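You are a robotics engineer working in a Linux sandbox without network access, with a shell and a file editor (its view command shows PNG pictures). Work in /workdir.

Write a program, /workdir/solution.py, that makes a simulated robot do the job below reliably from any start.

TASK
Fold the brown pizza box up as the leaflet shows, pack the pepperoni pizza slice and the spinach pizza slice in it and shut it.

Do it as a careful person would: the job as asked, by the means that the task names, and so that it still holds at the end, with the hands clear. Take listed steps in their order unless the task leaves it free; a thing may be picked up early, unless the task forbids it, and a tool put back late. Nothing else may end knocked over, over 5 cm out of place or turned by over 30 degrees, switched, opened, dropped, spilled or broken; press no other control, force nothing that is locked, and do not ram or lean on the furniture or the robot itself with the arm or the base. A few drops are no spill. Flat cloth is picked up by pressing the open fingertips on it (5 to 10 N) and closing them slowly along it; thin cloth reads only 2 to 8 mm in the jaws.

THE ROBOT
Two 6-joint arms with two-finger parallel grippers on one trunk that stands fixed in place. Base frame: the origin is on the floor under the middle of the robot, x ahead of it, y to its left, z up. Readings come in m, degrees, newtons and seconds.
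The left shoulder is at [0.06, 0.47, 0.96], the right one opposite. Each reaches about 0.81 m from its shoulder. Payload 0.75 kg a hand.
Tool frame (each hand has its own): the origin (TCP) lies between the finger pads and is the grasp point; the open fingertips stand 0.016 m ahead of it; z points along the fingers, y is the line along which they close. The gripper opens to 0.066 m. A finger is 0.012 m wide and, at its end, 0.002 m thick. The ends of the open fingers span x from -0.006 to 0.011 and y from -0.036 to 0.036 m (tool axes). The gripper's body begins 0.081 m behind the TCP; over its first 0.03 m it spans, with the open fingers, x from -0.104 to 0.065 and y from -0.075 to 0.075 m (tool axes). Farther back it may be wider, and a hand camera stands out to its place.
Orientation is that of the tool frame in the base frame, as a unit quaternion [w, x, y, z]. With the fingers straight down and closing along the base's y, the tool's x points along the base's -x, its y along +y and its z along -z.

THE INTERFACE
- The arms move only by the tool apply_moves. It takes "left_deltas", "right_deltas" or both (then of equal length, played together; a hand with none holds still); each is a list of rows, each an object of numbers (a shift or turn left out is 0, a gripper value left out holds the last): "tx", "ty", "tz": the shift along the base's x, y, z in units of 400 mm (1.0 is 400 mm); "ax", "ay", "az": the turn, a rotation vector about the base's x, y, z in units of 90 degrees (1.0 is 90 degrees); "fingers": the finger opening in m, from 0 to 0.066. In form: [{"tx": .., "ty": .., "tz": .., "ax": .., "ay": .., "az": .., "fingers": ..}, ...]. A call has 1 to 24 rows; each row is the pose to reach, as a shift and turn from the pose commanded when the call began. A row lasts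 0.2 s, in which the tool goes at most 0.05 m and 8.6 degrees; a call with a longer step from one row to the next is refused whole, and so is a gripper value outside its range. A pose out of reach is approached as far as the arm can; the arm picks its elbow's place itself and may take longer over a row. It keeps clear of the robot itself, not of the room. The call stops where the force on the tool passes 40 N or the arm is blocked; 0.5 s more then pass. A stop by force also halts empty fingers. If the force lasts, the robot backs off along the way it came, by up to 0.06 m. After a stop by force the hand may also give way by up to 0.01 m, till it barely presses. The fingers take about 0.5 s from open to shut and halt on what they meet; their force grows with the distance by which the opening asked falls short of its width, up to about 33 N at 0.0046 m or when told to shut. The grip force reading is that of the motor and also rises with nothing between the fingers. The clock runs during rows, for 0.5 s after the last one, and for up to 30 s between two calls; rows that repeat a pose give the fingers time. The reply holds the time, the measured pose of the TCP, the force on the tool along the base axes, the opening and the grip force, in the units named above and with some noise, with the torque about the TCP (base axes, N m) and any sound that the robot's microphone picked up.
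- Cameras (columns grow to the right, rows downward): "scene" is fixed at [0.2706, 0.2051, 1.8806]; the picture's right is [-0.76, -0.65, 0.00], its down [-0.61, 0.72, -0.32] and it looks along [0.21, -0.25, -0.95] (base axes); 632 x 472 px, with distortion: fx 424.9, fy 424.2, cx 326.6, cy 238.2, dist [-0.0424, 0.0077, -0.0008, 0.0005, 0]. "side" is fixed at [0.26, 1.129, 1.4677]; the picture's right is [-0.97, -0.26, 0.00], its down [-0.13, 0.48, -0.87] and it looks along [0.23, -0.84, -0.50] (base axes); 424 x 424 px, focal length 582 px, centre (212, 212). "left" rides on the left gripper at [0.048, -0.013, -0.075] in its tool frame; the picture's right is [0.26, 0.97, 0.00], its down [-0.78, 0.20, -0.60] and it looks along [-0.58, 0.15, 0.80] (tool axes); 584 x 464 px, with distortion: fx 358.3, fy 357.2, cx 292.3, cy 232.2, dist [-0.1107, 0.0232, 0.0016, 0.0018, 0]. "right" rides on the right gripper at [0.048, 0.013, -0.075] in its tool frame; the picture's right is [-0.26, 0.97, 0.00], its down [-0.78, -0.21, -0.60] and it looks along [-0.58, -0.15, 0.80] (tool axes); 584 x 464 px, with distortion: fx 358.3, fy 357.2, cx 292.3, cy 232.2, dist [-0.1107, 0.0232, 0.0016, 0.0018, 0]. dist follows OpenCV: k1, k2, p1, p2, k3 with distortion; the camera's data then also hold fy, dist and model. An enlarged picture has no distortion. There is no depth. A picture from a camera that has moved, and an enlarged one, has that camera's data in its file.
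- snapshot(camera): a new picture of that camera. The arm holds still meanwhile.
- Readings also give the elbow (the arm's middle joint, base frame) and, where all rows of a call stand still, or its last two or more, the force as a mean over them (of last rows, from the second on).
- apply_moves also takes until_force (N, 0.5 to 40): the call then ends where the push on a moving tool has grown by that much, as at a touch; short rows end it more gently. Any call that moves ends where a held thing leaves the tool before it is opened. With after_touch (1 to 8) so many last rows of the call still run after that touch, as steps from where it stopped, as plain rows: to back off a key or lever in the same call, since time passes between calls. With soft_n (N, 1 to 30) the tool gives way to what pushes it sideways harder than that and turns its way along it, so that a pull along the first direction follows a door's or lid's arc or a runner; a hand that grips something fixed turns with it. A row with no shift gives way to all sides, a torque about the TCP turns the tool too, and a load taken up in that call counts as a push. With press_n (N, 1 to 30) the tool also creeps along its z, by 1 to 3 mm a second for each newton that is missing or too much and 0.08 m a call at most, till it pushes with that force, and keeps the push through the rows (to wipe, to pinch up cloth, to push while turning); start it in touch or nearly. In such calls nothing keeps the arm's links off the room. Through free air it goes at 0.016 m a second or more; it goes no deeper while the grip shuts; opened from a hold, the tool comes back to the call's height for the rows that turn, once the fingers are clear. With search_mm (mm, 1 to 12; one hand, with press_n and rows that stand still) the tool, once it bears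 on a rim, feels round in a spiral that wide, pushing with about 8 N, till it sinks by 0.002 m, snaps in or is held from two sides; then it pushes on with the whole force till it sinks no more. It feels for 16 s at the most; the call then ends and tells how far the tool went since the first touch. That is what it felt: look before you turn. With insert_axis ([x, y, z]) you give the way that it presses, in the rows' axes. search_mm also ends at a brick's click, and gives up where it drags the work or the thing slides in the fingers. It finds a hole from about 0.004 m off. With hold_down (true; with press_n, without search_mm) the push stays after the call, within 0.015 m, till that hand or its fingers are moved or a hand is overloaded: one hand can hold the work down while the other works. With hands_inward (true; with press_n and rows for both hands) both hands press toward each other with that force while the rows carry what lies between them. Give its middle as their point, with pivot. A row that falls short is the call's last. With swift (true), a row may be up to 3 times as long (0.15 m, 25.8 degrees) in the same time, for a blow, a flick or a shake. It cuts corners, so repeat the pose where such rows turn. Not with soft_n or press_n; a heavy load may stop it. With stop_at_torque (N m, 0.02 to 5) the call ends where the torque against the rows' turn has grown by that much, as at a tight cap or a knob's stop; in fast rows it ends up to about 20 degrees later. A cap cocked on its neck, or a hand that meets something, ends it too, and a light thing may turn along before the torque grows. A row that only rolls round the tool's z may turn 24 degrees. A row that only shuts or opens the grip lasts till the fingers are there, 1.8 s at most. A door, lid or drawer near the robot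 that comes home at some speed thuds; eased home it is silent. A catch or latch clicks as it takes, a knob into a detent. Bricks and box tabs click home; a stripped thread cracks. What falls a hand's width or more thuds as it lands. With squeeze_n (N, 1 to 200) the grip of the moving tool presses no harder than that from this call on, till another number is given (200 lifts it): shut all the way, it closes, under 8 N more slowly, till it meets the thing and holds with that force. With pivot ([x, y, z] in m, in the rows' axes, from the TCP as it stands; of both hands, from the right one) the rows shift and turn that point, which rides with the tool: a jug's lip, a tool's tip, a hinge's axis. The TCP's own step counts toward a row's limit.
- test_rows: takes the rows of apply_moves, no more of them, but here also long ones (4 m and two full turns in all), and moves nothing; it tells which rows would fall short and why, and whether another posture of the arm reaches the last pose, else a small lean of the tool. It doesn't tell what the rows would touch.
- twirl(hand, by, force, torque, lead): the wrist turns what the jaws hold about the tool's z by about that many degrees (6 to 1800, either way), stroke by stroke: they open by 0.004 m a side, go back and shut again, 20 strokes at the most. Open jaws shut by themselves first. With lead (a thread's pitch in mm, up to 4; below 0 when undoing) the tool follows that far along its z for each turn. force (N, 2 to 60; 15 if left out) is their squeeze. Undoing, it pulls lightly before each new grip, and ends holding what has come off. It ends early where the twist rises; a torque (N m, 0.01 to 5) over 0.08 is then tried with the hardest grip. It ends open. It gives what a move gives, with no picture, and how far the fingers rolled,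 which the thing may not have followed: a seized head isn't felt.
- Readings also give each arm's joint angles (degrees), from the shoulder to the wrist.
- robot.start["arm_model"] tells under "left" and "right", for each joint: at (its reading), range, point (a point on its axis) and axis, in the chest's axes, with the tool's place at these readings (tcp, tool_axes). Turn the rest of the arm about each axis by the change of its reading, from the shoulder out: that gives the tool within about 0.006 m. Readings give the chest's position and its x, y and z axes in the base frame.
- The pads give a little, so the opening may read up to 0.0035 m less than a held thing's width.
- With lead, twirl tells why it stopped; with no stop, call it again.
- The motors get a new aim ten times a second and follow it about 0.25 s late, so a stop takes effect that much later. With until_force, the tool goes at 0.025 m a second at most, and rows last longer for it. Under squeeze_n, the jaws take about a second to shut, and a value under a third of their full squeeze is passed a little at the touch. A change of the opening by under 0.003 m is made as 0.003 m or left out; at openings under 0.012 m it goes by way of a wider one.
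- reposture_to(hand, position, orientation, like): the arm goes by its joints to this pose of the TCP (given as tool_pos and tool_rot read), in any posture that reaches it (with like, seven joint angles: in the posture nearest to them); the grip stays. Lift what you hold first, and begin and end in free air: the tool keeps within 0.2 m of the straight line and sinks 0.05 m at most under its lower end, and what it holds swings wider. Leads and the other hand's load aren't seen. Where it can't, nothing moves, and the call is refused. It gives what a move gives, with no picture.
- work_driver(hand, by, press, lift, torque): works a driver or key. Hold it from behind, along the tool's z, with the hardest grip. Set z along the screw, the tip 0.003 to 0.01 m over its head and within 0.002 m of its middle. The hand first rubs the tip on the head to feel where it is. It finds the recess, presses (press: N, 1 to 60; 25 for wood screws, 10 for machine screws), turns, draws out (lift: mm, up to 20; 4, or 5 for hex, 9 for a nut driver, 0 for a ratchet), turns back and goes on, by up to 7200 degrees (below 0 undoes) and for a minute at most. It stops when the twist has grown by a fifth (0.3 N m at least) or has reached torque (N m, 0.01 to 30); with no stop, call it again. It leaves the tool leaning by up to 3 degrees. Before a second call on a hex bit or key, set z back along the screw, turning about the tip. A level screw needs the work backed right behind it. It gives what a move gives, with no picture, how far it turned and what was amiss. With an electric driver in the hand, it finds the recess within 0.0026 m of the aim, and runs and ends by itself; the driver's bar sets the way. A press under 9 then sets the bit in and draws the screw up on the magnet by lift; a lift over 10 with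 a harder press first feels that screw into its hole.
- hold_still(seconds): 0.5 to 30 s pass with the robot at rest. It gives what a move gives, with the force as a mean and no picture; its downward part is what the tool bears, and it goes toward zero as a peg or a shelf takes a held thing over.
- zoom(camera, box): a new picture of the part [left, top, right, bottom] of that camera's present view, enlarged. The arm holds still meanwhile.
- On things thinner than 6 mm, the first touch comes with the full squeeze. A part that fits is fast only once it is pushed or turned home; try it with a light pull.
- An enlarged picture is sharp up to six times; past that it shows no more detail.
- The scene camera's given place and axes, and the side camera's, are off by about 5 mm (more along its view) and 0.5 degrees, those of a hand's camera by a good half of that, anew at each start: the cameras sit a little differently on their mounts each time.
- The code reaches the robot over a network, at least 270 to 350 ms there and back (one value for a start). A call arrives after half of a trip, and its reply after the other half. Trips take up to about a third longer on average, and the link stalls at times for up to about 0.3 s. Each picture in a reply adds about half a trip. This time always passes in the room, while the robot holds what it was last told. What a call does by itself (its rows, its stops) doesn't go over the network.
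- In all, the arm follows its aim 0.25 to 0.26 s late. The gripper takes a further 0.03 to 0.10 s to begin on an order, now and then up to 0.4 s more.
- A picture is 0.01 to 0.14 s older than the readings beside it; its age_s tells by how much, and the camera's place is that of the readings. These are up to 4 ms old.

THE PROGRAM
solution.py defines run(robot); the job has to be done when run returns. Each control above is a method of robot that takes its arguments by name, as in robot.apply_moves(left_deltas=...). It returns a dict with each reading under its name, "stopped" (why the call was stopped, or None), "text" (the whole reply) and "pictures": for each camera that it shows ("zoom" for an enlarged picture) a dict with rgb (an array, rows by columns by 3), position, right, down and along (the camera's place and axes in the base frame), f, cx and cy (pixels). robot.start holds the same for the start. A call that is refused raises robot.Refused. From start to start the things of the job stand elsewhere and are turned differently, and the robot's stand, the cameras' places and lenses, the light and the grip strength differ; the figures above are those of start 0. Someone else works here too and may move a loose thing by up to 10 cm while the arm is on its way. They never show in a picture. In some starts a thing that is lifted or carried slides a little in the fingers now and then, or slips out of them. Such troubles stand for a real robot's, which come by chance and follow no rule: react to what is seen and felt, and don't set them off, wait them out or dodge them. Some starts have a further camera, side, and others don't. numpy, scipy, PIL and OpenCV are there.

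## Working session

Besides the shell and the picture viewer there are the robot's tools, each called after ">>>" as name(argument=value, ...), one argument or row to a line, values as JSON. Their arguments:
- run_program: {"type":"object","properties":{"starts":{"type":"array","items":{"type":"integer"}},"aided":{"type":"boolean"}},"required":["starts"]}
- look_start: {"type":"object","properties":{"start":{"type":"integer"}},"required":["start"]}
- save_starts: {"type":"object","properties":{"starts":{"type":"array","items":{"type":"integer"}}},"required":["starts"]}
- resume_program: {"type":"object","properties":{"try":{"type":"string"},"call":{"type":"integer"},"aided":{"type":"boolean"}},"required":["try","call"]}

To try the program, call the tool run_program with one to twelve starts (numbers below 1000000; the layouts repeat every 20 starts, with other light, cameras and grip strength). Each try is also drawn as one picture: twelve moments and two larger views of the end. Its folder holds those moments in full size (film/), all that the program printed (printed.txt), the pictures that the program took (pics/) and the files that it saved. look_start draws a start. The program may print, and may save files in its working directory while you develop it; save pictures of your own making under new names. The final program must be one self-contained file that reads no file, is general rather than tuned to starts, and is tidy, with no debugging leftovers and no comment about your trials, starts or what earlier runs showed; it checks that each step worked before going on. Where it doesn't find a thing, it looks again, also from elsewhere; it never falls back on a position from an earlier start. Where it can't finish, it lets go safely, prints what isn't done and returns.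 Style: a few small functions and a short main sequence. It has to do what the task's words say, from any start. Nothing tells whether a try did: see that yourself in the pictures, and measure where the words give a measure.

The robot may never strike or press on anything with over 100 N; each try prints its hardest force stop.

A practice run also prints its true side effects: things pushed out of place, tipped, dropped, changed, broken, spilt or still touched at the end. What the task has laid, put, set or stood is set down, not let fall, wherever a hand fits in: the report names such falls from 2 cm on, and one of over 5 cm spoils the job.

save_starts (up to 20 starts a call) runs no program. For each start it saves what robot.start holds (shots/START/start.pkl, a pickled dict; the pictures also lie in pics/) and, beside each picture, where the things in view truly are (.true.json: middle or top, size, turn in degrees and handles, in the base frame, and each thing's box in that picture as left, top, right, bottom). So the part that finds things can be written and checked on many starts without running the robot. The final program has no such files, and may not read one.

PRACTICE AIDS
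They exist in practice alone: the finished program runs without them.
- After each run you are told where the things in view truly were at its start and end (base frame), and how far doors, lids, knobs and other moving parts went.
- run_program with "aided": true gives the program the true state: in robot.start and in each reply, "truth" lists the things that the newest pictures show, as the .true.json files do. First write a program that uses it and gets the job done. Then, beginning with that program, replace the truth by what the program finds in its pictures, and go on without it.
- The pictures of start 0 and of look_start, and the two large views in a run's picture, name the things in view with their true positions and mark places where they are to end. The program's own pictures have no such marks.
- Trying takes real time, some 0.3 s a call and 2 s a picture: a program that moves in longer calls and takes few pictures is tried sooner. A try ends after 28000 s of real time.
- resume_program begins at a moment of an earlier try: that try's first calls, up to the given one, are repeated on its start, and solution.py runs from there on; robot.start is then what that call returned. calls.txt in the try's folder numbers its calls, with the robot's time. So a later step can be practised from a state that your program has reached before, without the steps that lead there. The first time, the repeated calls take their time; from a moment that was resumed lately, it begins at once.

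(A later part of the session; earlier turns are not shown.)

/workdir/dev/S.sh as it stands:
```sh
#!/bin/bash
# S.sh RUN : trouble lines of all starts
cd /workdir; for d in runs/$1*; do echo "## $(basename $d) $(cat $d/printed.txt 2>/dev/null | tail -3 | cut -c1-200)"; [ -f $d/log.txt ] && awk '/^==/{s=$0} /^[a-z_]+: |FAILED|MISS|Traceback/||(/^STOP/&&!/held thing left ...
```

>>> run_program(
  starts=[26,27,30,31,32,33,34,35],
  aided=true,
)

```text
start 26: the program ran to its end; ended at 788 s after 404 calls; force stops 1, the hardest at 40 N; side effects: none; picture: runs/078_start26/film.png
truly, at the start (base frame, m): brown pizza box middle [0.486, 0.247, 0.741], turned 172.0 degrees; pepperoni pizza slice middle [0.487, -0.31, 0.763], turned -68.0 degrees; brown pizza box inside top [0.486, 0.245, 0.743], turned 172.0 degrees; spinach pizza slice middle [0.616, -0.266, 0.763], turned -75.0 degrees; brown pizza box right back ear middle [0.356, 0.143, 0.741], turned to 0.0 degrees (shut 90.0, open 0.0); brown pizza box right side middle [0.372, 0.262, 0.741], turned to 0.0 degrees (shut 90.0, open 0.0); brown pizza box right lid wing middle [0.349, 0.024, 0.741], turned to 0.0 degrees (shut 90.0, open 0.0); brown pizza box back wall middle [0.47, 0.127, 0.741], turned to -0.0 degrees (shut 90.0, open 0.0); brown pizza box lid middle [0.454, 0.012, 0.741], turned to 0.0 degrees (shut 90.0, open 0.0); brown pizza box right front ear middle [0.389, 0.384, 0.741], turned to -0.0 degrees (shut 90.0, open 0.0); brown pizza box left back ear middle [0.584, 0.112, 0.741], turned to 0.0 degrees (shut 90.0, open 0.0); brown pizza box front wall middle [0.503, 0.366, 0.741], turned to -0.0 degrees (shut 90.0, open 0.0); brown pizza box lid flap middle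 [0.439, -0.097, 0.741], turned to 0.0 degrees (shut 90.0, open 0.0); brown pizza box left side middle [0.601, 0.231, 0.741], turned to 0.0 degrees (shut 90.0, open 0.0); brown pizza box left lid wing middle [0.559, -0.005, 0.741], turned to 0.0 degrees (shut 90.0, open 0.0); brown pizza box wall top middle [0.507, 0.393, 0.741], turned to -0.0 degrees (shut 90.0, open 0.0)
truly, at the end (base frame, m): brown pizza box middle [0.399, 0.082, 0.741], turned -7.0 degrees; pepperoni pizza slice middle [0.487, -0.31, 0.763], turned -68.0 degrees; brown pizza box inside top [0.399, 0.084, 0.743], turned -7.0 degrees; spinach pizza slice middle [0.616, -0.266, 0.763], turned -75.0 degrees; brown pizza box lid flap middle [0.441, 0.427, 0.742], turned to 0.1 degrees (shut 90.0, open 0.0); brown pizza box left lid wing middle [0.323, 0.333, 0.742], turned to 0.8 degrees (shut 90.0, open 0.0)
truly, parts that move: brown pizza box right back ear turns from 90 (shut) to 0 (open) degrees: 0 at the start, -13.5 to 157.1 on the way, 87.8 at the end; brown pizza box right side turns from 90 (shut) to 0 (open) degrees: 0 at the start, 0 to 141 on the way, 88.9 at the end; brown pizza box right lid wing turns from 90 (shut) to 0 (open) degrees: 0 at the start, 0 to 0.4 on the way, 0.3 at the end; brown pizza box back wall turns from 90 (shut) to 0 (open) degrees: -0 at the start, -1.2 to 0.3 on the way, 0 at the end; brown pizza box lid turns from 90 (shut) to 0 (open) degrees: 0 at the start, -1.3 to 0.2 on the way, -0 at the end; brown pizza box right front ear turns from 90 (shut) to 0 (open) degrees: -0 at the start, -13.5 to 159.7 on the way, 89.6 at the end; brown pizza box left back ear turns from 90 (shut) to 0 (open) degrees: 0 at the start, -13.5 to 153.9 on the way, 86 at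 the end; brown pizza box front wall turns from 90 (shut) to 0 (open) degrees: -0 at the start, -1.1 to 91.3 on the way, 89.5 at the end

start 27: the program crashed; ended at 908 s after 446 calls; force stops 0; side effects: pizza box roll is still touched; picture: runs/078_start27/film.png
truly, at the start (base frame, m): brown pizza box middle [0.487, 0.235, 0.741], turned 170.0 degrees; pepperoni pizza slice middle [0.524, -0.237, 0.763], turned -94.0 degrees; brown pizza box inside top [0.487, 0.233, 0.743], turned 170.0 degrees; spinach pizza slice middle [0.658, -0.254, 0.763], turned -101.0 degrees; brown pizza box right back ear middle [0.352, 0.137, 0.741], turned to 0.0 degrees (shut 90.0, open 0.0); brown pizza box right side middle [0.373, 0.255, 0.741], turned to 0.0 degrees (shut 90.0, open 0.0); brown pizza box back wall middle [0.466, 0.116, 0.741], turned to -0.0 degrees (shut 90.0, open 0.0); brown pizza box right lid wing middle [0.34, 0.017, 0.741], turned to 0.0 degrees (shut 90.0, open 0.0); brown pizza box right front ear middle [0.395, 0.375, 0.741], turned to -0.0 degrees (shut 90.0, open 0.0); brown pizza box lid middle [0.445, 0.002, 0.741], turned to 0.0 degrees (shut 90.0, open 0.0); brown pizza box front wall middle [0.508, 0.353, 0.741], turned to -0.0 degrees (shut 90.0, open 0.0); brown pizza box left back ear middle [0.579, 0.096, 0.741], turned to 0.0 degrees (shut 90.0, open 0.0); brown pizza box left side middle [0.601, 0.214, 0.741], turned to 0.0 degrees (shut 90.0, open 0.0); brown pizza box wall top middle [0.513, 0.38, 0.741], turned to -0.0 degrees (shut 90.0, open 0.0); brown pizza box inner wall middle [0.518, 0.407, 0.741], turned to 0.0 degrees (shut 90.0, open 0.0); brown pizza box left lid wing middle [0.549, -0.02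, 0.741], turned to 0.0 degrees (shut 90.0, open 0.0)
truly, at the end (base frame, m): brown pizza box middle [0.4, 0.092, 0.742], turned 0.0 degrees; pepperoni pizza slice middle [0.524, -0.237, 0.763], turned -94.0 degrees; brown pizza box inside top [0.4, 0.093, 0.744], turned 0.0 degrees; spinach pizza slice middle [0.658, -0.254, 0.763], turned -101.0 degrees; brown pizza box wall top middle [0.4, -0.002, 0.79], turned to 88.1 degrees (shut 90.0, open 0.0); brown pizza box front wall middle [0.4, -0.005, 0.766], turned to 89.4 degrees (shut 90.0, open 0.0); brown pizza box inner wall middle [0.4, 0.002, 0.766], turned to 91.0 degrees (shut 90.0, open 0.0); brown pizza box right front ear middle [0.462, -0.002, 0.766], turned to 89.6 degrees (shut 90.0, open 0.0); brown pizza box left front ear middle [0.337, -0.002, 0.766], turned to 89.6 degrees (shut 90.0, open 0.0); brown pizza box right side middle [0.492, 0.091, 0.766], turned to 89.2 degrees (shut 90.0, open 0.0); brown pizza box left side middle [0.308, 0.092, 0.766], turned to 89.2 degrees (shut 90.0, open 0.0); brown pizza box right back ear middle [0.466, 0.184, 0.767], turned to 90.0 degrees (shut 90.0, open 0.0); brown pizza box left back ear middle [0.336, 0.185, 0.767], turned to 90.0 degrees (shut 90.0, open 0.0); brown pizza box back wall middle [0.401, 0.206, 0.759], turned to 42.5 degrees (shut 90.0, open 0.0); brown pizza box lid middle [0.401, 0.265, 0.857], turned to 19.9 degrees (shut 90.0, open 0.0); serving board middle [0.591, -0.246, 0.746], turned -97.0 degrees
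truly, parts that move: brown pizza box right back ear turns from 90 (shut) to 0 (open) degrees: 0 at the start, -12.9 to 157.8 on the way, 90 at the end; brown pizza box right side turns from 90 (shut) to 0 (open) degrees: 0 at the start, 0 to 140.7 on the way, 89.2 at the end; brown pizza box back wall turns from 90 (shut) to 0 (open) degrees: -0 at the start, -1.4 to 86.5 on the way, 42.5 at the end; brown pizza box right lid wing turns from 90 (shut) to 0 (open) degrees: 0 at the start, 0 to 0.6 on the way, 0.5 at the end; brown pizza box right front ear turns from 90 (shut) to 0 (open) degrees: -0 at the start, -12.9 to 158.4 on the way, 89.6 at the end; brown pizza box lid turns from 90 (shut) to 0 (open) degrees: 0 at the start, -1.3 to 42.5 on the way, 19.9 at the end; brown pizza box front wall turns from 90 (shut) to 0 (open) degrees: -0 at the start, -1.6 to 90.9 on the way, 89.4 at the end; brown pizza box left back ear turns from 90 (shut) to 0 (open) degrees: 0 at the start, -12.6 to 156 on the way, 90 at the end
Traceback (most recent call last):
  File "solution.py", line 1323, in run
    def run(robot): go(Job(robot))
                    ~~^^^^^^^^^^^^
  File "solution.py", line 1316, in go
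    step(job, *details) if stop else attempt(job, step, *details)
                                     ~~~~~~~^^^^^^^^^^^^^^^^^^^^^
  File "solution.py", line 1210, in attempt
    return step(job, *details)
  File "solution.py", line 1007, in raise_back
    job.check_lid(59)
    ~~~~~~~~~~~~~^^^^
  File "solution.py", line 672, in check_lid
    if self.look().swing < swing - 15:
       ~~~~~~~~~^^
  File "solution.py", line 656, in look
    box, share = locate(self.view, self.box, reach, turns); seen(self, 'look', box, share, ['swing'] * (box.swing > 0))
                                                                                           ~~~~~~~~~~^~~~~~~~~~~~~~~~~
TypeError: can't multiply sequence by non-int of type 'numpy.bool'

start 30: the program crashed; ended at 860 s after 412 calls; force stops 0; side effects: pizza box roll is still touched; picture: runs/078_start30/film.png
truly, at the start (base frame, m): brown pizza box middle [0.495, 0.232, 0.741], turned 158.0 degrees; pepperoni pizza slice middle [0.478, -0.234, 0.763], turned -116.0 degrees; brown pizza box inside top [0.494, 0.23, 0.743], turned 158.0 degrees; spinach pizza slice middle [0.597, -0.301, 0.763], turned -123.0 degrees; brown pizza box right back ear middle [0.343, 0.163, 0.741], turned to 0.0 degrees (shut 90.0, open 0.0); brown pizza box right side middle [0.388, 0.275, 0.741], turned to 0.0 degrees (shut 90.0, open 0.0); brown pizza box back wall middle [0.45, 0.119, 0.741], turned to -0.0 degrees (shut 90.0, open 0.0); brown pizza box lid flap middle [0.366, -0.091, 0.741], turned to 0.0 degrees (shut 90.0, open 0.0); brown pizza box right lid wing middle [0.308, 0.049, 0.741], turned to 0.0 degrees (shut 90.0, open 0.0); brown pizza box lid middle [0.407, 0.012, 0.741], turned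 to 0.0 degrees (shut 90.0, open 0.0); brown pizza box right front ear middle [0.433, 0.388, 0.741], turned to -0.0 degrees (shut 90.0, open 0.0); brown pizza box front wall middle [0.54, 0.344, 0.741], turned to -0.0 degrees (shut 90.0, open 0.0); brown pizza box left back ear middle [0.557, 0.077, 0.741], turned to 0.0 degrees (shut 90.0, open 0.0); brown pizza box left side middle [0.602, 0.188, 0.741], turned to 0.0 degrees (shut 90.0, open 0.0); brown pizza box left lid wing middle [0.504, -0.03, 0.741], turned to 0.0 degrees (shut 90.0, open 0.0); brown pizza box wall top middle [0.55, 0.369, 0.741], turned to -0.0 degrees (shut 90.0, open 0.0)
truly, at the end (base frame, m): brown pizza box middle [0.407, 0.086, 0.742], turned -2.0 degrees; pepperoni pizza slice middle [0.478, -0.234, 0.763], turned -116.0 degrees; brown pizza box inside top [0.407, 0.087, 0.744], turned -2.0 degrees; spinach pizza slice middle [0.597, -0.301, 0.763], turned -123.0 degrees; brown pizza box wall top middle [0.404, -0.008, 0.79], turned to 89.5 degrees (shut 90.0, open 0.0); brown pizza box front wall middle [0.404, -0.011, 0.766], turned to 89.4 degrees (shut 90.0, open 0.0); brown pizza box inner wall middle [0.404, -0.004, 0.766], turned to 89.6 degrees (shut 90.0, open 0.0); brown pizza box right front ear middle [0.467, -0.01, 0.766], turned to 89.6 degrees (shut 90.0, open 0.0); brown pizza box left front ear middle [0.342, -0.006, 0.766], turned to 89.6 degrees (shut 90.0, open 0.0); brown pizza box right side middle [0.499, 0.083, 0.766], turned to 89.2 degrees (shut 90.0, open 0.0); brown pizza box left side middle [0.315, 0.088, 0.766], turned to 89.2 degrees (shut 90.0, open 0.0); brown pizza box right back ear middle [0.474, 0.177, 0.767], turned to 90.1 degrees (shut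 90.0, open 0.0); brown pizza box left back ear middle [0.345, 0.18, 0.767], turned to 90.0 degrees (shut 90.0, open 0.0); brown pizza box back wall middle [0.41, 0.2, 0.759], turned to 42.5 degrees (shut 90.0, open 0.0); brown pizza box lid middle [0.411, 0.259, 0.857], turned to 20.2 degrees (shut 90.0, open 0.0); serving board middle [0.537, -0.267, 0.746], turned -119.0 degrees
truly, parts that move: brown pizza box right back ear turns from 90 (shut) to 0 (open) degrees: 0 at the start, -13.3 to 158.6 on the way, 90.1 at the end; brown pizza box right side turns from 90 (shut) to 0 (open) degrees: 0 at the start, 0 to 140.9 on the way, 89.2 at the end; brown pizza box back wall turns from 90 (shut) to 0 (open) degrees: -0 at the start, -1.1 to 87.4 on the way, 42.5 at the end; brown pizza box lid flap turns from 90 (shut) to 0 (open) degrees: 0 at the start, 0 to 0.3 on the way, 0.2 at the end; brown pizza box right lid wing turns from 90 (shut) to 0 (open) degrees: 0 at the start, 0 to 0.5 on the way, 0.3 at the end; brown pizza box lid turns from 90 (shut) to 0 (open) degrees: 0 at the start, -1.2 to 42.9 on the way, 20.2 at the end; brown pizza box right front ear turns from 90 (shut) to 0 (open) degrees: -0 at the start, -13.3 to 158.1 on the way, 89.6 at the end; brown pizza box front wall turns from 90 (shut) to 0 (open) degrees: -0 at the start, -1.8 to 91.3 on the way, 89.4 at the end
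Traceback (most recent call last):
  File "solution.py", line 1323, in run
    def run(robot): go(Job(robot))
                    ~~^^^^^^^^^^^^
  File "solution.py", line 1316, in go
    step(job, *details) if stop else attempt(job, step, *details)
                                     ~~~~~~~^^^^^^^^^^^^^^^^^^^^^
  File "solution.py", line 1210, in attempt
    return step(job, *details)
  File "solution.py", line 1007, in raise_back
    job.check_lid(59)
    ~~~~~~~~~~~~~^^^^
  File "solution.py", line 672, in check_lid
    if self.look().swing < swing - 15:
       ~~~~~~~~~^^
  File "solution.py", line 656, in look
    box, share = locate(self.view, self.box, reach, turns); seen(self, 'look', box, share, ['swing'] * (box.swing > 0))
                                                                                           ~~~~~~~~~~^~~~~~~~~~~~~~~~~
TypeError: can't multiply sequence by non-int of type 'numpy.bool'

start 31: the program crashed; ended at 863 s after 431 calls; force stops 0; side effects: pizza box roll is still touched; picture: runs/078_start31/film.png
truly, at the start (base frame, m): brown pizza box middle [0.488, 0.227, 0.741], turned 171.0 degrees; pepperoni pizza slice middle [0.572, -0.321, 0.763], turned -64.0 degrees; brown pizza box inside top [0.488, 0.225, 0.743], turned 171.0 degrees; spinach pizza slice middle [0.697, -0.267, 0.763], turned -71.0 degrees; brown pizza box right side middle [0.374, 0.246, 0.741], turned to 0.0 degrees (shut 90.0, open 0.0); brown pizza box right back ear middle [0.354, 0.127, 0.741], turned to 0.0 degrees (shut 90.0, open 0.0); brown pizza box back wall middle [0.468, 0.108, 0.741], turned to -0.0 degrees (shut 90.0, open 0.0); brown pizza box right front ear middle [0.394, 0.366, 0.741], turned to -0.0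 degrees (shut 90.0, open 0.0); brown pizza box front wall middle [0.508, 0.346, 0.741], turned to -0.0 degrees (shut 90.0, open 0.0); brown pizza box wall top middle [0.512, 0.373, 0.741], turned to -0.0 degrees (shut 90.0, open 0.0); brown pizza box left side middle [0.602, 0.208, 0.741], turned to 0.0 degrees (shut 90.0, open 0.0); brown pizza box inner wall middle [0.517, 0.399, 0.741], turned to 0.0 degrees (shut 90.0, open 0.0); brown pizza box left back ear middle [0.582, 0.089, 0.741], turned to 0.0 degrees (shut 90.0, open 0.0); brown pizza box right lid wing middle [0.344, 0.008, 0.741], turned to 0.0 degrees (shut 90.0, open 0.0); brown pizza box lid middle [0.449, -0.006, 0.741], turned to 0.0 degrees (shut 90.0, open 0.0); brown pizza box left front ear middle [0.622, 0.328, 0.741], turned to -0.0 degrees (shut 90.0, open 0.0)
truly, at the end (base frame, m): brown pizza box middle [0.401, 0.081, 0.741], turned -1.0 degrees; pepperoni pizza slice middle [0.572, -0.321, 0.763], turned -64.0 degrees; brown pizza box inside top [0.401, 0.083, 0.743], turned -1.0 degrees; spinach pizza slice middle [0.697, -0.267, 0.763], turned -71.0 degrees; brown pizza box wall top middle [0.399, -0.012, 0.79], turned to 89.1 degrees (shut 90.0, open 0.0); brown pizza box front wall middle [0.399, -0.015, 0.766], turned to 89.4 degrees (shut 90.0, open 0.0); brown pizza box inner wall middle [0.399, -0.008, 0.766], turned to 90.0 degrees (shut 90.0, open 0.0); brown pizza box right front ear middle [0.462, -0.013, 0.766], turned to 89.6 degrees (shut 90.0, open 0.0); brown pizza box left front ear middle [0.337, -0.011, 0.766], turned to 89.6 degrees (shut 90.0, open 0.0); brown pizza box right side middle [0.493, 0.08, 0.766], turned to 89.2 degrees (shut 90.0, open 0.0);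 brown pizza box left side middle [0.31, 0.083, 0.766], turned to 89.2 degrees (shut 90.0, open 0.0); brown pizza box right back ear middle [0.468, 0.173, 0.766], turned to 90.0 degrees (shut 90.0, open 0.0); brown pizza box left back ear middle [0.338, 0.176, 0.766], turned to 90.0 degrees (shut 90.0, open 0.0); brown pizza box back wall middle [0.404, 0.196, 0.758], turned to 42.2 degrees (shut 90.0, open 0.0); brown pizza box lid middle [0.405, 0.256, 0.855], turned to 20.0 degrees (shut 90.0, open 0.0); brown pizza box right lid wing middle [0.511, 0.255, 0.858], turned to 0.4 degrees (shut 90.0, open 0.0)
truly, parts that move: brown pizza box right side turns from 90 (shut) to 0 (open) degrees: 0 at the start, 0 to 141.2 on the way, 89.2 at the end; brown pizza box right back ear turns from 90 (shut) to 0 (open) degrees: 0 at the start, -13.9 to 159.6 on the way, 90 at the end; brown pizza box back wall turns from 90 (shut) to 0 (open) degrees: -0 at the start, -1.6 to 87.1 on the way, 42.2 at the end; brown pizza box right front ear turns from 90 (shut) to 0 (open) degrees: -0 at the start, -13.9 to 159.1 on the way, 89.6 at the end; brown pizza box front wall turns from 90 (shut) to 0 (open) degrees: -0 at the start, -1 to 91.4 on the way, 89.4 at the end; brown pizza box wall top turns from 90 (shut) to 0 (open) degrees: -0 at the start, -0.1 to 97.5 on the way, 89.1 at the end; brown pizza box left side turns from 90 (shut) to 0 (open) degrees: 0 at the start, 0 to 140.5 on the way, 89.2 at the end; brown pizza box inner wall turns from 90 (shut) to 0 (open) degrees: 0 at the start, 0 to 108.7 on the way, 90 at the end
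Traceback (most recent call last):
  File "solution.py", line 1323, in run
    def run(robot): go(Job(robot))
                    ~~^^^^^^^^^^^^
  File "solution.py", line 1316, in go
    step(job, *details) if stop else attempt(job, step, *details)
                                     ~~~~~~~^^^^^^^^^^^^^^^^^^^^^
  File "solution.py", line 1210, in attempt
    return step(job, *details)
  File "solution.py", line 1007, in raise_back
    job.check_lid(59)
    ~~~~~~~~~~~~~^^^^
  File "solution.py", line 672, in check_lid
    if self.look().swing < swing - 15:
       ~~~~~~~~~^^
  File "solution.py", line 656, in look
    box, share = locate(self.view, self.box, reach, turns); seen(self, 'look', box, share, ['swing'] * (box.swing > 0))
                                                                                           ~~~~~~~~~~^~~~~~~~~~~~~~~~~
TypeError: can't multiply sequence by non-int of type 'numpy.bool'

start 32: the program crashed; ended at 793 s after 395 calls; force stops 0; side effects: pizza box front is still touched; pizza box roll is still touched; picture: runs/078_start32/film.png
truly, at the start (base frame, m): brown pizza box middle [0.466, 0.234, 0.741], turned -179.0 degrees; pepperoni pizza slice middle [0.537, -0.281, 0.763], turned -80.0 degrees; brown pizza box inside top [0.466, 0.233, 0.743], turned -179.0 degrees; spinach pizza slice middle [0.672, -0.265, 0.763], turned -87.0 degrees; brown pizza box right back ear middle [0.354, 0.111, 0.741], turned to 0.0 degrees (shut 90.0, open 0.0); brown pizza box right side middle [0.35, 0.232, 0.741], turned to 0.0 degrees (shut 90.0, open 0.0); brown pizza box right lid wing middle [0.366, -0.008, 0.741], turned to 0.0 degrees (shut 90.0, open 0.0); brown pizza box back wall middle [0.469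, 0.114, 0.741], turned to -0.0 degrees (shut 90.0, open 0.0); brown pizza box lid middle [0.472, -0.002, 0.741], turned to 0.0 degrees (shut 90.0, open 0.0); brown pizza box right front ear middle [0.347, 0.354, 0.741], turned to -0.0 degrees (shut 90.0, open 0.0); brown pizza box left back ear middle [0.584, 0.117, 0.741], turned to 0.0 degrees (shut 90.0, open 0.0); brown pizza box front wall middle [0.463, 0.355, 0.741], turned to -0.0 degrees (shut 90.0, open 0.0); brown pizza box left side middle [0.582, 0.237, 0.741], turned to 0.0 degrees (shut 90.0, open 0.0); brown pizza box lid flap middle [0.475, -0.113, 0.741], turned to 0.0 degrees (shut 90.0, open 0.0); brown pizza box left lid wing middle [0.578, -0.002, 0.741], turned to 0.0 degrees (shut 90.0, open 0.0); brown pizza box wall top middle [0.462, 0.383, 0.741], turned to -0.0 degrees (shut 90.0, open 0.0)
truly, at the end (base frame, m): brown pizza box middle [0.404, 0.083, 0.742], turned -1.0 degrees; pepperoni pizza slice middle [0.537, -0.281, 0.763], turned -80.0 degrees; brown pizza box inside top [0.405, 0.084, 0.744], turned -1.0 degrees; spinach pizza slice middle [0.672, -0.265, 0.763], turned -87.0 degrees; brown pizza box wall top middle [0.403, -0.011, 0.79], turned to 88.0 degrees (shut 90.0, open 0.0); brown pizza box front wall middle [0.403, -0.014, 0.766], turned to 89.4 degrees (shut 90.0, open 0.0); brown pizza box inner wall middle [0.403, -0.007, 0.766], turned to 91.1 degrees (shut 90.0, open 0.0); brown pizza box right front ear middle [0.465, -0.012, 0.766], turned to 89.6 degrees (shut 90.0, open 0.0); brown pizza box left front ear middle [0.34, -0.01, 0.766], turned to 89.6 degrees (shut 90.0, open 0.0); brown pizza box right side middle [0.496, 0.081, 0.766], turned to 89.1 degrees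 (shut 90.0, open 0.0); brown pizza box left side middle [0.313, 0.084, 0.766], turned to 89.1 degrees (shut 90.0, open 0.0); brown pizza box right back ear middle [0.471, 0.175, 0.767], turned to 90.0 degrees (shut 90.0, open 0.0); brown pizza box left back ear middle [0.341, 0.177, 0.767], turned to 89.2 degrees (shut 90.0, open 0.0); brown pizza box back wall middle [0.407, 0.197, 0.759], turned to 42.5 degrees (shut 90.0, open 0.0); brown pizza box lid middle [0.408, 0.256, 0.857], turned to 20.3 degrees (shut 90.0, open 0.0); brown pizza box right lid wing middle [0.513, 0.255, 0.86], turned to 0.5 degrees (shut 90.0, open 0.0)
truly, parts that move: brown pizza box right back ear turns from 90 (shut) to 0 (open) degrees: 0 at the start, -12.8 to 156.4 on the way, 90 at the end; brown pizza box right side turns from 90 (shut) to 0 (open) degrees: 0 at the start, 0 to 142.1 on the way, 89.1 at the end; brown pizza box right lid wing turns from 90 (shut) to 0 (open) degrees: 0 at the start, 0 to 0.6 on the way, 0.5 at the end; brown pizza box back wall turns from 90 (shut) to 0 (open) degrees: -0 at the start, -0.5 to 87.3 on the way, 42.5 at the end; brown pizza box lid turns from 90 (shut) to 0 (open) degrees: 0 at the start, -1.2 to 43.1 on the way, 20.3 at the end; brown pizza box right front ear turns from 90 (shut) to 0 (open) degrees: -0 at the start, -12.5 to 160.7 on the way, 89.6 at the end; brown pizza box left back ear turns from 90 (shut) to 0 (open) degrees: 0 at the start, -14.8 to 152 on the way, 89.2 at the end; brown pizza box front wall turns from 90 (shut) to 0 (open) degrees: -0 at the start, -1.3 to 91.3 on the way, 89.4 at the end
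Traceback (most recent call last):
  File "solution.py", line 1323, in run
    def run(robot): go(Job(robot))
                    ~~^^^^^^^^^^^^
  File "solution.py", line 1316, in go
    step(job, *details) if stop else attempt(job, step, *details)
                                     ~~~~~~~^^^^^^^^^^^^^^^^^^^^^
  File "solution.py", line 1210, in attempt
    return step(job, *details)
  File "solution.py", line 1007, in raise_back
    job.check_lid(59)
    ~~~~~~~~~~~~~^^^^
  File "solution.py", line 672, in check_lid
    if self.look().swing < swing - 15:
       ~~~~~~~~~^^
  File "solution.py", line 656, in look
    box, share = locate(self.view, self.box, reach, turns); seen(self, 'look', box, share, ['swing'] * (box.swing > 0))
                                                                                           ~~~~~~~~~~^~~~~~~~~~~~~~~~~
TypeError: can't multiply sequence by non-int of type 'numpy.bool'

start 33: the program crashed; ended at 801 s after 392 calls; force stops 0; side effects: pizza box roll is still touched; picture: runs/078_start33/film.png
truly, at the start (base frame, m): brown pizza box middle [0.491, 0.182, 0.741], turned 179.0 degrees; pepperoni pizza slice middle [0.527, -0.287, 0.763], turned -91.0 degrees; brown pizza box inside top [0.491, 0.18, 0.743], turned 179.0 degrees; spinach pizza slice middle [0.663, -0.296, 0.763], turned -98.0 degrees; brown pizza box right back ear middle [0.375, 0.063, 0.741], turned to 0.0 degrees (shut 90.0, open 0.0); brown pizza box right side middle [0.376, 0.183, 0.741], turned to 0.0 degrees (shut 90.0, open 0.0); brown pizza box back wall middle [0.49, 0.061, 0.741], turned to -0.0 degrees (shut 90.0, open 0.0); brown pizza box right lid wing middle [0.383, -0.056, 0.741], turned to 0.0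 degrees (shut 90.0, open 0.0); brown pizza box right front ear middle [0.377, 0.306, 0.741], turned to -0.0 degrees (shut 90.0, open 0.0); brown pizza box lid middle [0.489, -0.054, 0.741], turned to 0.0 degrees (shut 90.0, open 0.0); brown pizza box front wall middle [0.493, 0.303, 0.741], turned to -0.0 degrees (shut 90.0, open 0.0); brown pizza box wall top middle [0.493, 0.33, 0.741], turned to -0.0 degrees (shut 90.0, open 0.0); brown pizza box left back ear middle [0.605, 0.061, 0.741], turned to 0.0 degrees (shut 90.0, open 0.0); brown pizza box left side middle [0.607, 0.181, 0.741], turned to 0.0 degrees (shut 90.0, open 0.0); brown pizza box inner wall middle [0.493, 0.357, 0.741], turned to 0.0 degrees (shut 90.0, open 0.0); brown pizza box left lid wing middle [0.595, -0.059, 0.741], turned to 0.0 degrees (shut 90.0, open 0.0)
truly, at the end (base frame, m): brown pizza box middle [0.401, 0.081, 0.743], turned -1.0 degrees; pepperoni pizza slice middle [0.527, -0.287, 0.763], turned -91.0 degrees; brown pizza box inside top [0.401, 0.083, 0.744], turned -1.0 degrees; spinach pizza slice middle [0.663, -0.296, 0.763], turned -98.0 degrees; brown pizza box wall top middle [0.399, -0.013, 0.79], turned to 88.0 degrees (shut 90.0, open 0.0); brown pizza box front wall middle [0.399, -0.016, 0.766], turned to 89.4 degrees (shut 90.0, open 0.0); brown pizza box inner wall middle [0.4, -0.009, 0.766], turned to 91.1 degrees (shut 90.0, open 0.0); brown pizza box right front ear middle [0.462, -0.014, 0.766], turned to 89.6 degrees (shut 90.0, open 0.0); brown pizza box left front ear middle [0.337, -0.011, 0.766], turned to 89.6 degrees (shut 90.0, open 0.0); brown pizza box right side middle [0.493, 0.079, 0.767], turned to 89.1 degrees (shut 90.0, open 0.0); brown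 pizza box left side middle [0.309, 0.083, 0.767], turned to 89.1 degrees (shut 90.0, open 0.0); brown pizza box right back ear middle [0.468, 0.173, 0.769], turned to 90.0 degrees (shut 90.0, open 0.0); brown pizza box left back ear middle [0.338, 0.175, 0.768], turned to 90.1 degrees (shut 90.0, open 0.0); brown pizza box back wall middle [0.404, 0.196, 0.761], turned to 42.6 degrees (shut 90.0, open 0.0); brown pizza box lid middle [0.405, 0.254, 0.859], turned to 20.0 degrees (shut 90.0, open 0.0); brown pizza box right lid wing middle [0.51, 0.253, 0.862], turned to 0.4 degrees (shut 90.0, open 0.0)
truly, parts that move: brown pizza box right back ear turns from 90 (shut) to 0 (open) degrees: 0 at the start, -13.9 to 159.3 on the way, 90 at the end; brown pizza box right side turns from 90 (shut) to 0 (open) degrees: 0 at the start, 0 to 142.6 on the way, 89.1 at the end; brown pizza box back wall turns from 90 (shut) to 0 (open) degrees: -0 at the start, -1.5 to 86.6 on the way, 42.6 at the end; brown pizza box right lid wing turns from 90 (shut) to 0 (open) degrees: 0 at the start, 0 to 0.5 on the way, 0.4 at the end; brown pizza box right front ear turns from 90 (shut) to 0 (open) degrees: -0 at the start, -13.6 to 157.5 on the way, 89.6 at the end; brown pizza box lid turns from 90 (shut) to 0 (open) degrees: 0 at the start, -1.2 to 42.6 on the way, 20 at the end; brown pizza box front wall turns from 90 (shut) to 0 (open) degrees: -0 at the start, -0.6 to 91.3 on the way, 89.4 at the end; brown pizza box wall top turns from 90 (shut) to 0 (open) degrees: -0 at the start, -0.1 to 98.5 on the way, 88 at the end
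Traceback (most recent call last):
  File "solution.py", line 1323, in run
    def run(robot): go(Job(robot))
                    ~~^^^^^^^^^^^^
  File "solution.py", line 1316, in go
    step(job, *details) if stop else attempt(job, step, *details)
                                     ~~~~~~~^^^^^^^^^^^^^^^^^^^^^
  File "solution.py", line 1210, in attempt
    return step(job, *details)
  File "solution.py", line 1007, in raise_back
    job.check_lid(59)
    ~~~~~~~~~~~~~^^^^
  File "solution.py", line 672, in check_lid
    if self.look().swing < swing - 15:
       ~~~~~~~~~^^
  File "solution.py", line 656, in look
    box, share = locate(self.view, self.box, reach, turns); seen(self, 'look', box, share, ['swing'] * (box.swing > 0))
                                                                                           ~~~~~~~~~~^~~~~~~~~~~~~~~~~
TypeError: can't multiply sequence by non-int of type 'numpy.bool'

start 34: the program crashed; ended at 881 s after 430 calls; force stops 0; side effects: pizza box roll is still touched; picture: runs/078_start34/film.png
truly, at the start (base frame, m): brown pizza box middle [0.538, 0.237, 0.741], turned 168.0 degrees; pepperoni pizza slice middle [0.478, -0.302, 0.763], turned -74.0 degrees; brown pizza box inside top [0.537, 0.236, 0.743], turned 168.0 degrees; spinach pizza slice middle [0.611, -0.272, 0.763], turned -81.0 degrees; brown pizza box right back ear middle [0.4, 0.144, 0.741], turned to 0.0 degrees (shut 90.0, open 0.0); brown pizza box right lid wing middle [0.384, 0.025, 0.741], turned to 0.0 degrees (shut 90.0, open 0.0); brown pizza box right side middle [0.425, 0.261, 0.741], turned to 0.0 degrees (shut 90.0, open 0.0); brown pizza box back wall middle [0.513, 0.119, 0.741], turned to -0.0 degrees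 (shut 90.0, open 0.0); brown pizza box lid middle [0.489, 0.006, 0.741], turned to 0.0 degrees (shut 90.0, open 0.0); brown pizza box right front ear middle [0.45, 0.381, 0.741], turned to -0.0 degrees (shut 90.0, open 0.0); brown pizza box lid flap middle [0.465, -0.102, 0.741], turned to 0.0 degrees (shut 90.0, open 0.0); brown pizza box left back ear middle [0.626, 0.096, 0.741], turned to 0.0 degrees (shut 90.0, open 0.0); brown pizza box left lid wing middle [0.591, -0.019, 0.741], turned to 0.0 degrees (shut 90.0, open 0.0); brown pizza box front wall middle [0.563, 0.355, 0.741], turned to -0.0 degrees (shut 90.0, open 0.0); brown pizza box left side middle [0.651, 0.213, 0.741], turned to 0.0 degrees (shut 90.0, open 0.0); brown pizza box wall top middle [0.569, 0.382, 0.741], turned to -0.0 degrees (shut 90.0, open 0.0)
truly, at the end (base frame, m): brown pizza box middle [0.4, 0.087, 0.742], turned -1.0 degrees; pepperoni pizza slice middle [0.478, -0.302, 0.763], turned -74.0 degrees; brown pizza box inside top [0.4, 0.089, 0.744], turned -1.0 degrees; spinach pizza slice middle [0.611, -0.272, 0.763], turned -81.0 degrees; brown pizza box wall top middle [0.399, -0.007, 0.79], turned to 88.9 degrees (shut 90.0, open 0.0); brown pizza box front wall middle [0.399, -0.01, 0.766], turned to 89.4 degrees (shut 90.0, open 0.0); brown pizza box inner wall middle [0.399, -0.003, 0.766], turned to 90.2 degrees (shut 90.0, open 0.0); brown pizza box right front ear middle [0.461, -0.007, 0.766], turned to 89.6 degrees (shut 90.0, open 0.0); brown pizza box left front ear middle [0.336, -0.006, 0.766], turned to 89.6 degrees (shut 90.0, open 0.0); brown pizza box right side middle [0.491, 0.086, 0.767], turned to 89.2 degrees (shut 90.0, open 0.0); brown pizza box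 left side middle [0.308, 0.088, 0.767], turned to 89.2 degrees (shut 90.0, open 0.0); brown pizza box right back ear middle [0.465, 0.179, 0.768], turned to 90.0 degrees (shut 90.0, open 0.0); brown pizza box left back ear middle [0.336, 0.181, 0.768], turned to 90.0 degrees (shut 90.0, open 0.0); brown pizza box back wall middle [0.401, 0.201, 0.76], turned to 42.5 degrees (shut 90.0, open 0.0); brown pizza box lid middle [0.401, 0.261, 0.857], turned to 19.6 degrees (shut 90.0, open 0.0); brown pizza box right lid wing middle [0.507, 0.261, 0.86], turned to 0.5 degrees (shut 90.0, open 0.0)
truly, parts that move: brown pizza box right back ear turns from 90 (shut) to 0 (open) degrees: 0 at the start, -16.7 to 158.6 on the way, 90 at the end; brown pizza box right lid wing turns from 90 (shut) to 0 (open) degrees: 0 at the start, 0 to 0.6 on the way, 0.5 at the end; brown pizza box right side turns from 90 (shut) to 0 (open) degrees: 0 at the start, 0 to 142.2 on the way, 89.2 at the end; brown pizza box back wall turns from 90 (shut) to 0 (open) degrees: -0 at the start, -1.2 to 86.6 on the way, 42.5 at the end; brown pizza box lid turns from 90 (shut) to 0 (open) degrees: 0 at the start, -1.1 to 41.9 on the way, 19.6 at the end; brown pizza box right front ear turns from 90 (shut) to 0 (open) degrees: -0 at the start, -16.7 to 158.9 on the way, 89.6 at the end; brown pizza box lid flap turns from 90 (shut) to 0 (open) degrees: 0 at the start, 0 to 0.2 on the way, 0.1 at the end; brown pizza box left back ear turns from 90 (shut) to 0 (open) degrees: 0 at the start, -17.4 to 154.1 on the way, 90 at the end
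Traceback (most recent call last):
  File "solution.py", line 1323, in run
    def run(robot): go(Job(robot))
                    ~~^^^^^^^^^^^^
  File "solution.py", line 1316, in go
    step(job, *details) if stop else attempt(job, step, *details)
                                     ~~~~~~~^^^^^^^^^^^^^^^^^^^^^
  File "solution.py", line 1210, in attempt
    return step(job, *details)
  File "solution.py", line 1007, in raise_back
    job.check_lid(59)
    ~~~~~~~~~~~~~^^^^
  File "solution.py", line 672, in check_lid
    if self.look().swing < swing - 15:
       ~~~~~~~~~^^
  File "solution.py", line 656, in look
    box, share = locate(self.view, self.box, reach, turns); seen(self, 'look', box, share, ['swing'] * (box.swing > 0))
                                                                                           ~~~~~~~~~~^~~~~~~~~~~~~~~~~
TypeError: can't multiply sequence by non-int of type 'numpy.bool'

start 35: the program crashed; ended at 880 s after 420 calls; force stops 0; side effects: pizza box roll is still touched; picture: runs/078_start35/film.png
truly, at the start (base frame, m): brown pizza box middle [0.477, 0.23, 0.741], turned 169.0 degrees; pepperoni pizza slice middle [0.5, -0.28, 0.763], turned -104.0 degrees; brown pizza box inside top [0.476, 0.228, 0.743], turned 169.0 degrees; spinach pizza slice middle [0.63, -0.319, 0.763], turned -111.0 degrees; brown pizza box lid flap middle [0.41, -0.111, 0.741], turned to 0.0 degrees (shut 90.0, open 0.0); brown pizza box right lid wing middle [0.327, 0.015, 0.741], turned to 0.0 degrees (shut 90.0, open 0.0); brown pizza box lid middle [0.431, -0.002, 0.741], turned to 0.0 degrees (shut 90.0, open 0.0); brown pizza box right side middle [0.363, 0.252, 0.741], turned to 0.0 degrees (shut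 90.0, open 0.0); brown pizza box right back ear middle [0.34, 0.134, 0.741], turned to 0.0 degrees (shut 90.0, open 0.0); brown pizza box back wall middle [0.453, 0.111, 0.741], turned to -0.0 degrees (shut 90.0, open 0.0); brown pizza box left lid wing middle [0.534, -0.026, 0.741], turned to 0.0 degrees (shut 90.0, open 0.0); brown pizza box right front ear middle [0.387, 0.372, 0.741], turned to -0.0 degrees (shut 90.0, open 0.0); brown pizza box front wall middle [0.5, 0.348, 0.741], turned to -0.0 degrees (shut 90.0, open 0.0); brown pizza box wall top middle [0.505, 0.375, 0.741], turned to -0.0 degrees (shut 90.0, open 0.0); brown pizza box left side middle [0.59, 0.207, 0.741], turned to 0.0 degrees (shut 90.0, open 0.0); brown pizza box left back ear middle [0.567, 0.089, 0.741], turned to 0.0 degrees (shut 90.0, open 0.0)
truly, at the end (base frame, m): brown pizza box middle [0.408, 0.087, 0.742], turned -1.0 degrees; pepperoni pizza slice middle [0.5, -0.28, 0.763], turned -104.0 degrees; brown pizza box inside top [0.408, 0.089, 0.743], turned -1.0 degrees; spinach pizza slice middle [0.63, -0.319, 0.763], turned -111.0 degrees; brown pizza box wall top middle [0.407, -0.006, 0.79], turned to 82.3 degrees (shut 90.0, open 0.0); brown pizza box front wall middle [0.407, -0.01, 0.766], turned to 89.4 degrees (shut 90.0, open 0.0); brown pizza box inner wall middle [0.407, -0.002, 0.767], turned to 96.7 degrees (shut 90.0, open 0.0); brown pizza box right front ear middle [0.47, -0.007, 0.766], turned to 89.6 degrees (shut 90.0, open 0.0); brown pizza box left front ear middle [0.344, -0.005, 0.766], turned to 89.6 degrees (shut 90.0, open 0.0); brown pizza box right side middle [0.5, 0.086, 0.766], turned to 88.8 degrees (shut 90.0, open 0.0); brown pizza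 box left side middle [0.316, 0.088, 0.766], turned to 88.8 degrees (shut 90.0, open 0.0); brown pizza box right back ear middle [0.475, 0.18, 0.767], turned to 90.0 degrees (shut 90.0, open 0.0); brown pizza box left back ear middle [0.345, 0.181, 0.767], turned to 90.0 degrees (shut 90.0, open 0.0); brown pizza box back wall middle [0.41, 0.202, 0.759], turned to 42.5 degrees (shut 90.0, open 0.0); brown pizza box lid middle [0.411, 0.261, 0.856], turned to 20.1 degrees (shut 90.0, open 0.0); brown pizza box right lid wing middle [0.517, 0.261, 0.859], turned to 0.5 degrees (shut 90.0, open 0.0)
truly, parts that move: brown pizza box lid flap turns from 90 (shut) to 0 (open) degrees: 0 at the start, 0 to 0.2 on the way, 0.1 at the end; brown pizza box right lid wing turns from 90 (shut) to 0 (open) degrees: 0 at the start, 0 to 0.6 on the way, 0.5 at the end; brown pizza box lid turns from 90 (shut) to 0 (open) degrees: 0 at the start, -1.1 to 42.8 on the way, 20.1 at the end; brown pizza box right side turns from 90 (shut) to 0 (open) degrees: 0 at the start, 0 to 140.4 on the way, 88.8 at the end; brown pizza box right back ear turns from 90 (shut) to 0 (open) degrees: 0 at the start, -12.3 to 159.5 on the way, 90 at the end; brown pizza box back wall turns from 90 (shut) to 0 (open) degrees: -0 at the start, -1.1 to 87 on the way, 42.5 at the end; brown pizza box left lid wing turns from 90 (shut) to 0 (open) degrees: 0 at the start, 0 to 0.8 on the way, 0.8 at the end; brown pizza box right front ear turns from 90 (shut) to 0 (open) degrees: -0 at the start, -12.3 to 157.8 on the way, 89.6 at the end
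Traceback (most recent call last):
  File "solution.py", line 1323, in run
    def run(robot): go(Job(robot))
                    ~~^^^^^^^^^^^^
  File "solution.py", line 1316, in go
    step(job, *details) if stop else attempt(job, step, *details)
                                     ~~~~~~~^^^^^^^^^^^^^^^^^^^^^
  File "solution.py", line 1210, in attempt
    return step(job, *details)
  File "solution.py", line 1007, in raise_back
    job.check_lid(59)
    ~~~~~~~~~~~~~^^^^
  File "solution.py", line 672, in check_lid
    if self.look().swing < swing - 15:
       ~~~~~~~~~^^
  File "solution.py", line 656, in look
    box, share = locate(self.view, self.box, reach, turns); seen(self, 'look', box, share, ['swing'] * (box.swing > 0))
                                                                                           ~~~~~~~~~~^~~~~~~~~~~~~~~~~
TypeError: can't multiply sequence by non-int of type 'numpy.bool'
```

```bash
cd /workdir; dev/S.sh 078; grep -h "check" runs/078*/log.txt | awk '{print $2}' | sort -n | tail -5 | xargs
```

```text
## 078_start26 
== 7 roll_front
   STOP 377 stopped in row 2 (right hand): the force on the tool passed its limit at 40 N (the readings are from after the stop); the commanded pose is now the measured one
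   roll_front: a move was stopped: stopped in row 2 (right hand): the force on the tool passed its limit at 40 N (the readings are from after the stop); the commanded pose is now the measured o
   [378] MISS:  ([0.398, 0.081], -187, 0) l[-2 -3 -1]F[-1  1  4]w45 r[ -4  -6 -16]F[5 6 2]w24
   roll_front: the box is not to be seen
   [391] MISS:  ([0.399, 0.082], -187, 0) 
   roll_front: the box is not to be seen
   [396] MISS:  ([0.399, 0.082], -187, 0) 
   roll_front: the box is not to be seen
   [401] MISS:  ([0.399, 0.082], -187, 0) 
   FAILED the box is not to be seen
## 078_start27     box, share = locate(self.view, self.box, reach, turns); seen(self, 'look', box, share, ['swing'] * (box.swing > 0))
                                                                                           ~~~~~~~~~~^~~~~~~~~~~~~~~~~
TypeError: can't multiply sequence by non-int of type 'numpy.bool'
## 078_start30     box, share = locate(self.view, self.box, reach, turns); seen(self, 'look', box, share, ['swing'] * (box.swing > 0))
                                                                                           ~~~~~~~~~~^~~~~~~~~~~~~~~~~
TypeError: can't multiply sequence by non-int of type 'numpy.bool'
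## 078_start31     box, share = locate(self.view, self.box, reach, turns); seen(self, 'look', box, share, ['swing'] * (box.swing > 0))
                                                                                           ~~~~~~~~~~^~~~~~~~~~~~~~~~~
TypeError: can't multiply sequence by non-int of type 'numpy.bool'
## 078_start32     box, share = locate(self.view, self.box, reach, turns); seen(self, 'look', box, share, ['swing'] * (box.swing > 0))
                                                                                           ~~~~~~~~~~^~~~~~~~~~~~~~~~~
TypeError: can't multiply sequence by non-int of type 'numpy.bool'
## 078_start33     box, share = locate(self.view, self.box, reach, turns); seen(self, 'look', box, share, ['swing'] * (box.swing > 0))
                                                                                           ~~~~~~~~~~^~~~~~~~~~~~~~~~~
TypeError: can't multiply sequence by non-int of type 'numpy.bool'
## 078_start34     box, share = locate(self.view, self.box, reach, turns); seen(self, 'look', box, share, ['swing'] * (box.swing > 0))
                                                                                           ~~~~~~~~~~^~~~~~~~~~~~~~~~~
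TypeError: can't multiply sequence by non-int of type 'numpy.bool'
## 078_start35     box, share = locate(self.view, self.box, reach, turns); seen(self, 'look', box, share, ['swing'] * (box.swing > 0))
                                                                                           ~~~~~~~~~~^~~~~~~~~~~~~~~~~
TypeError: can't multiply sequence by non-int of type 'numpy.bool'
-0.009 -0.005 -0.004 -0.002 0.012
```

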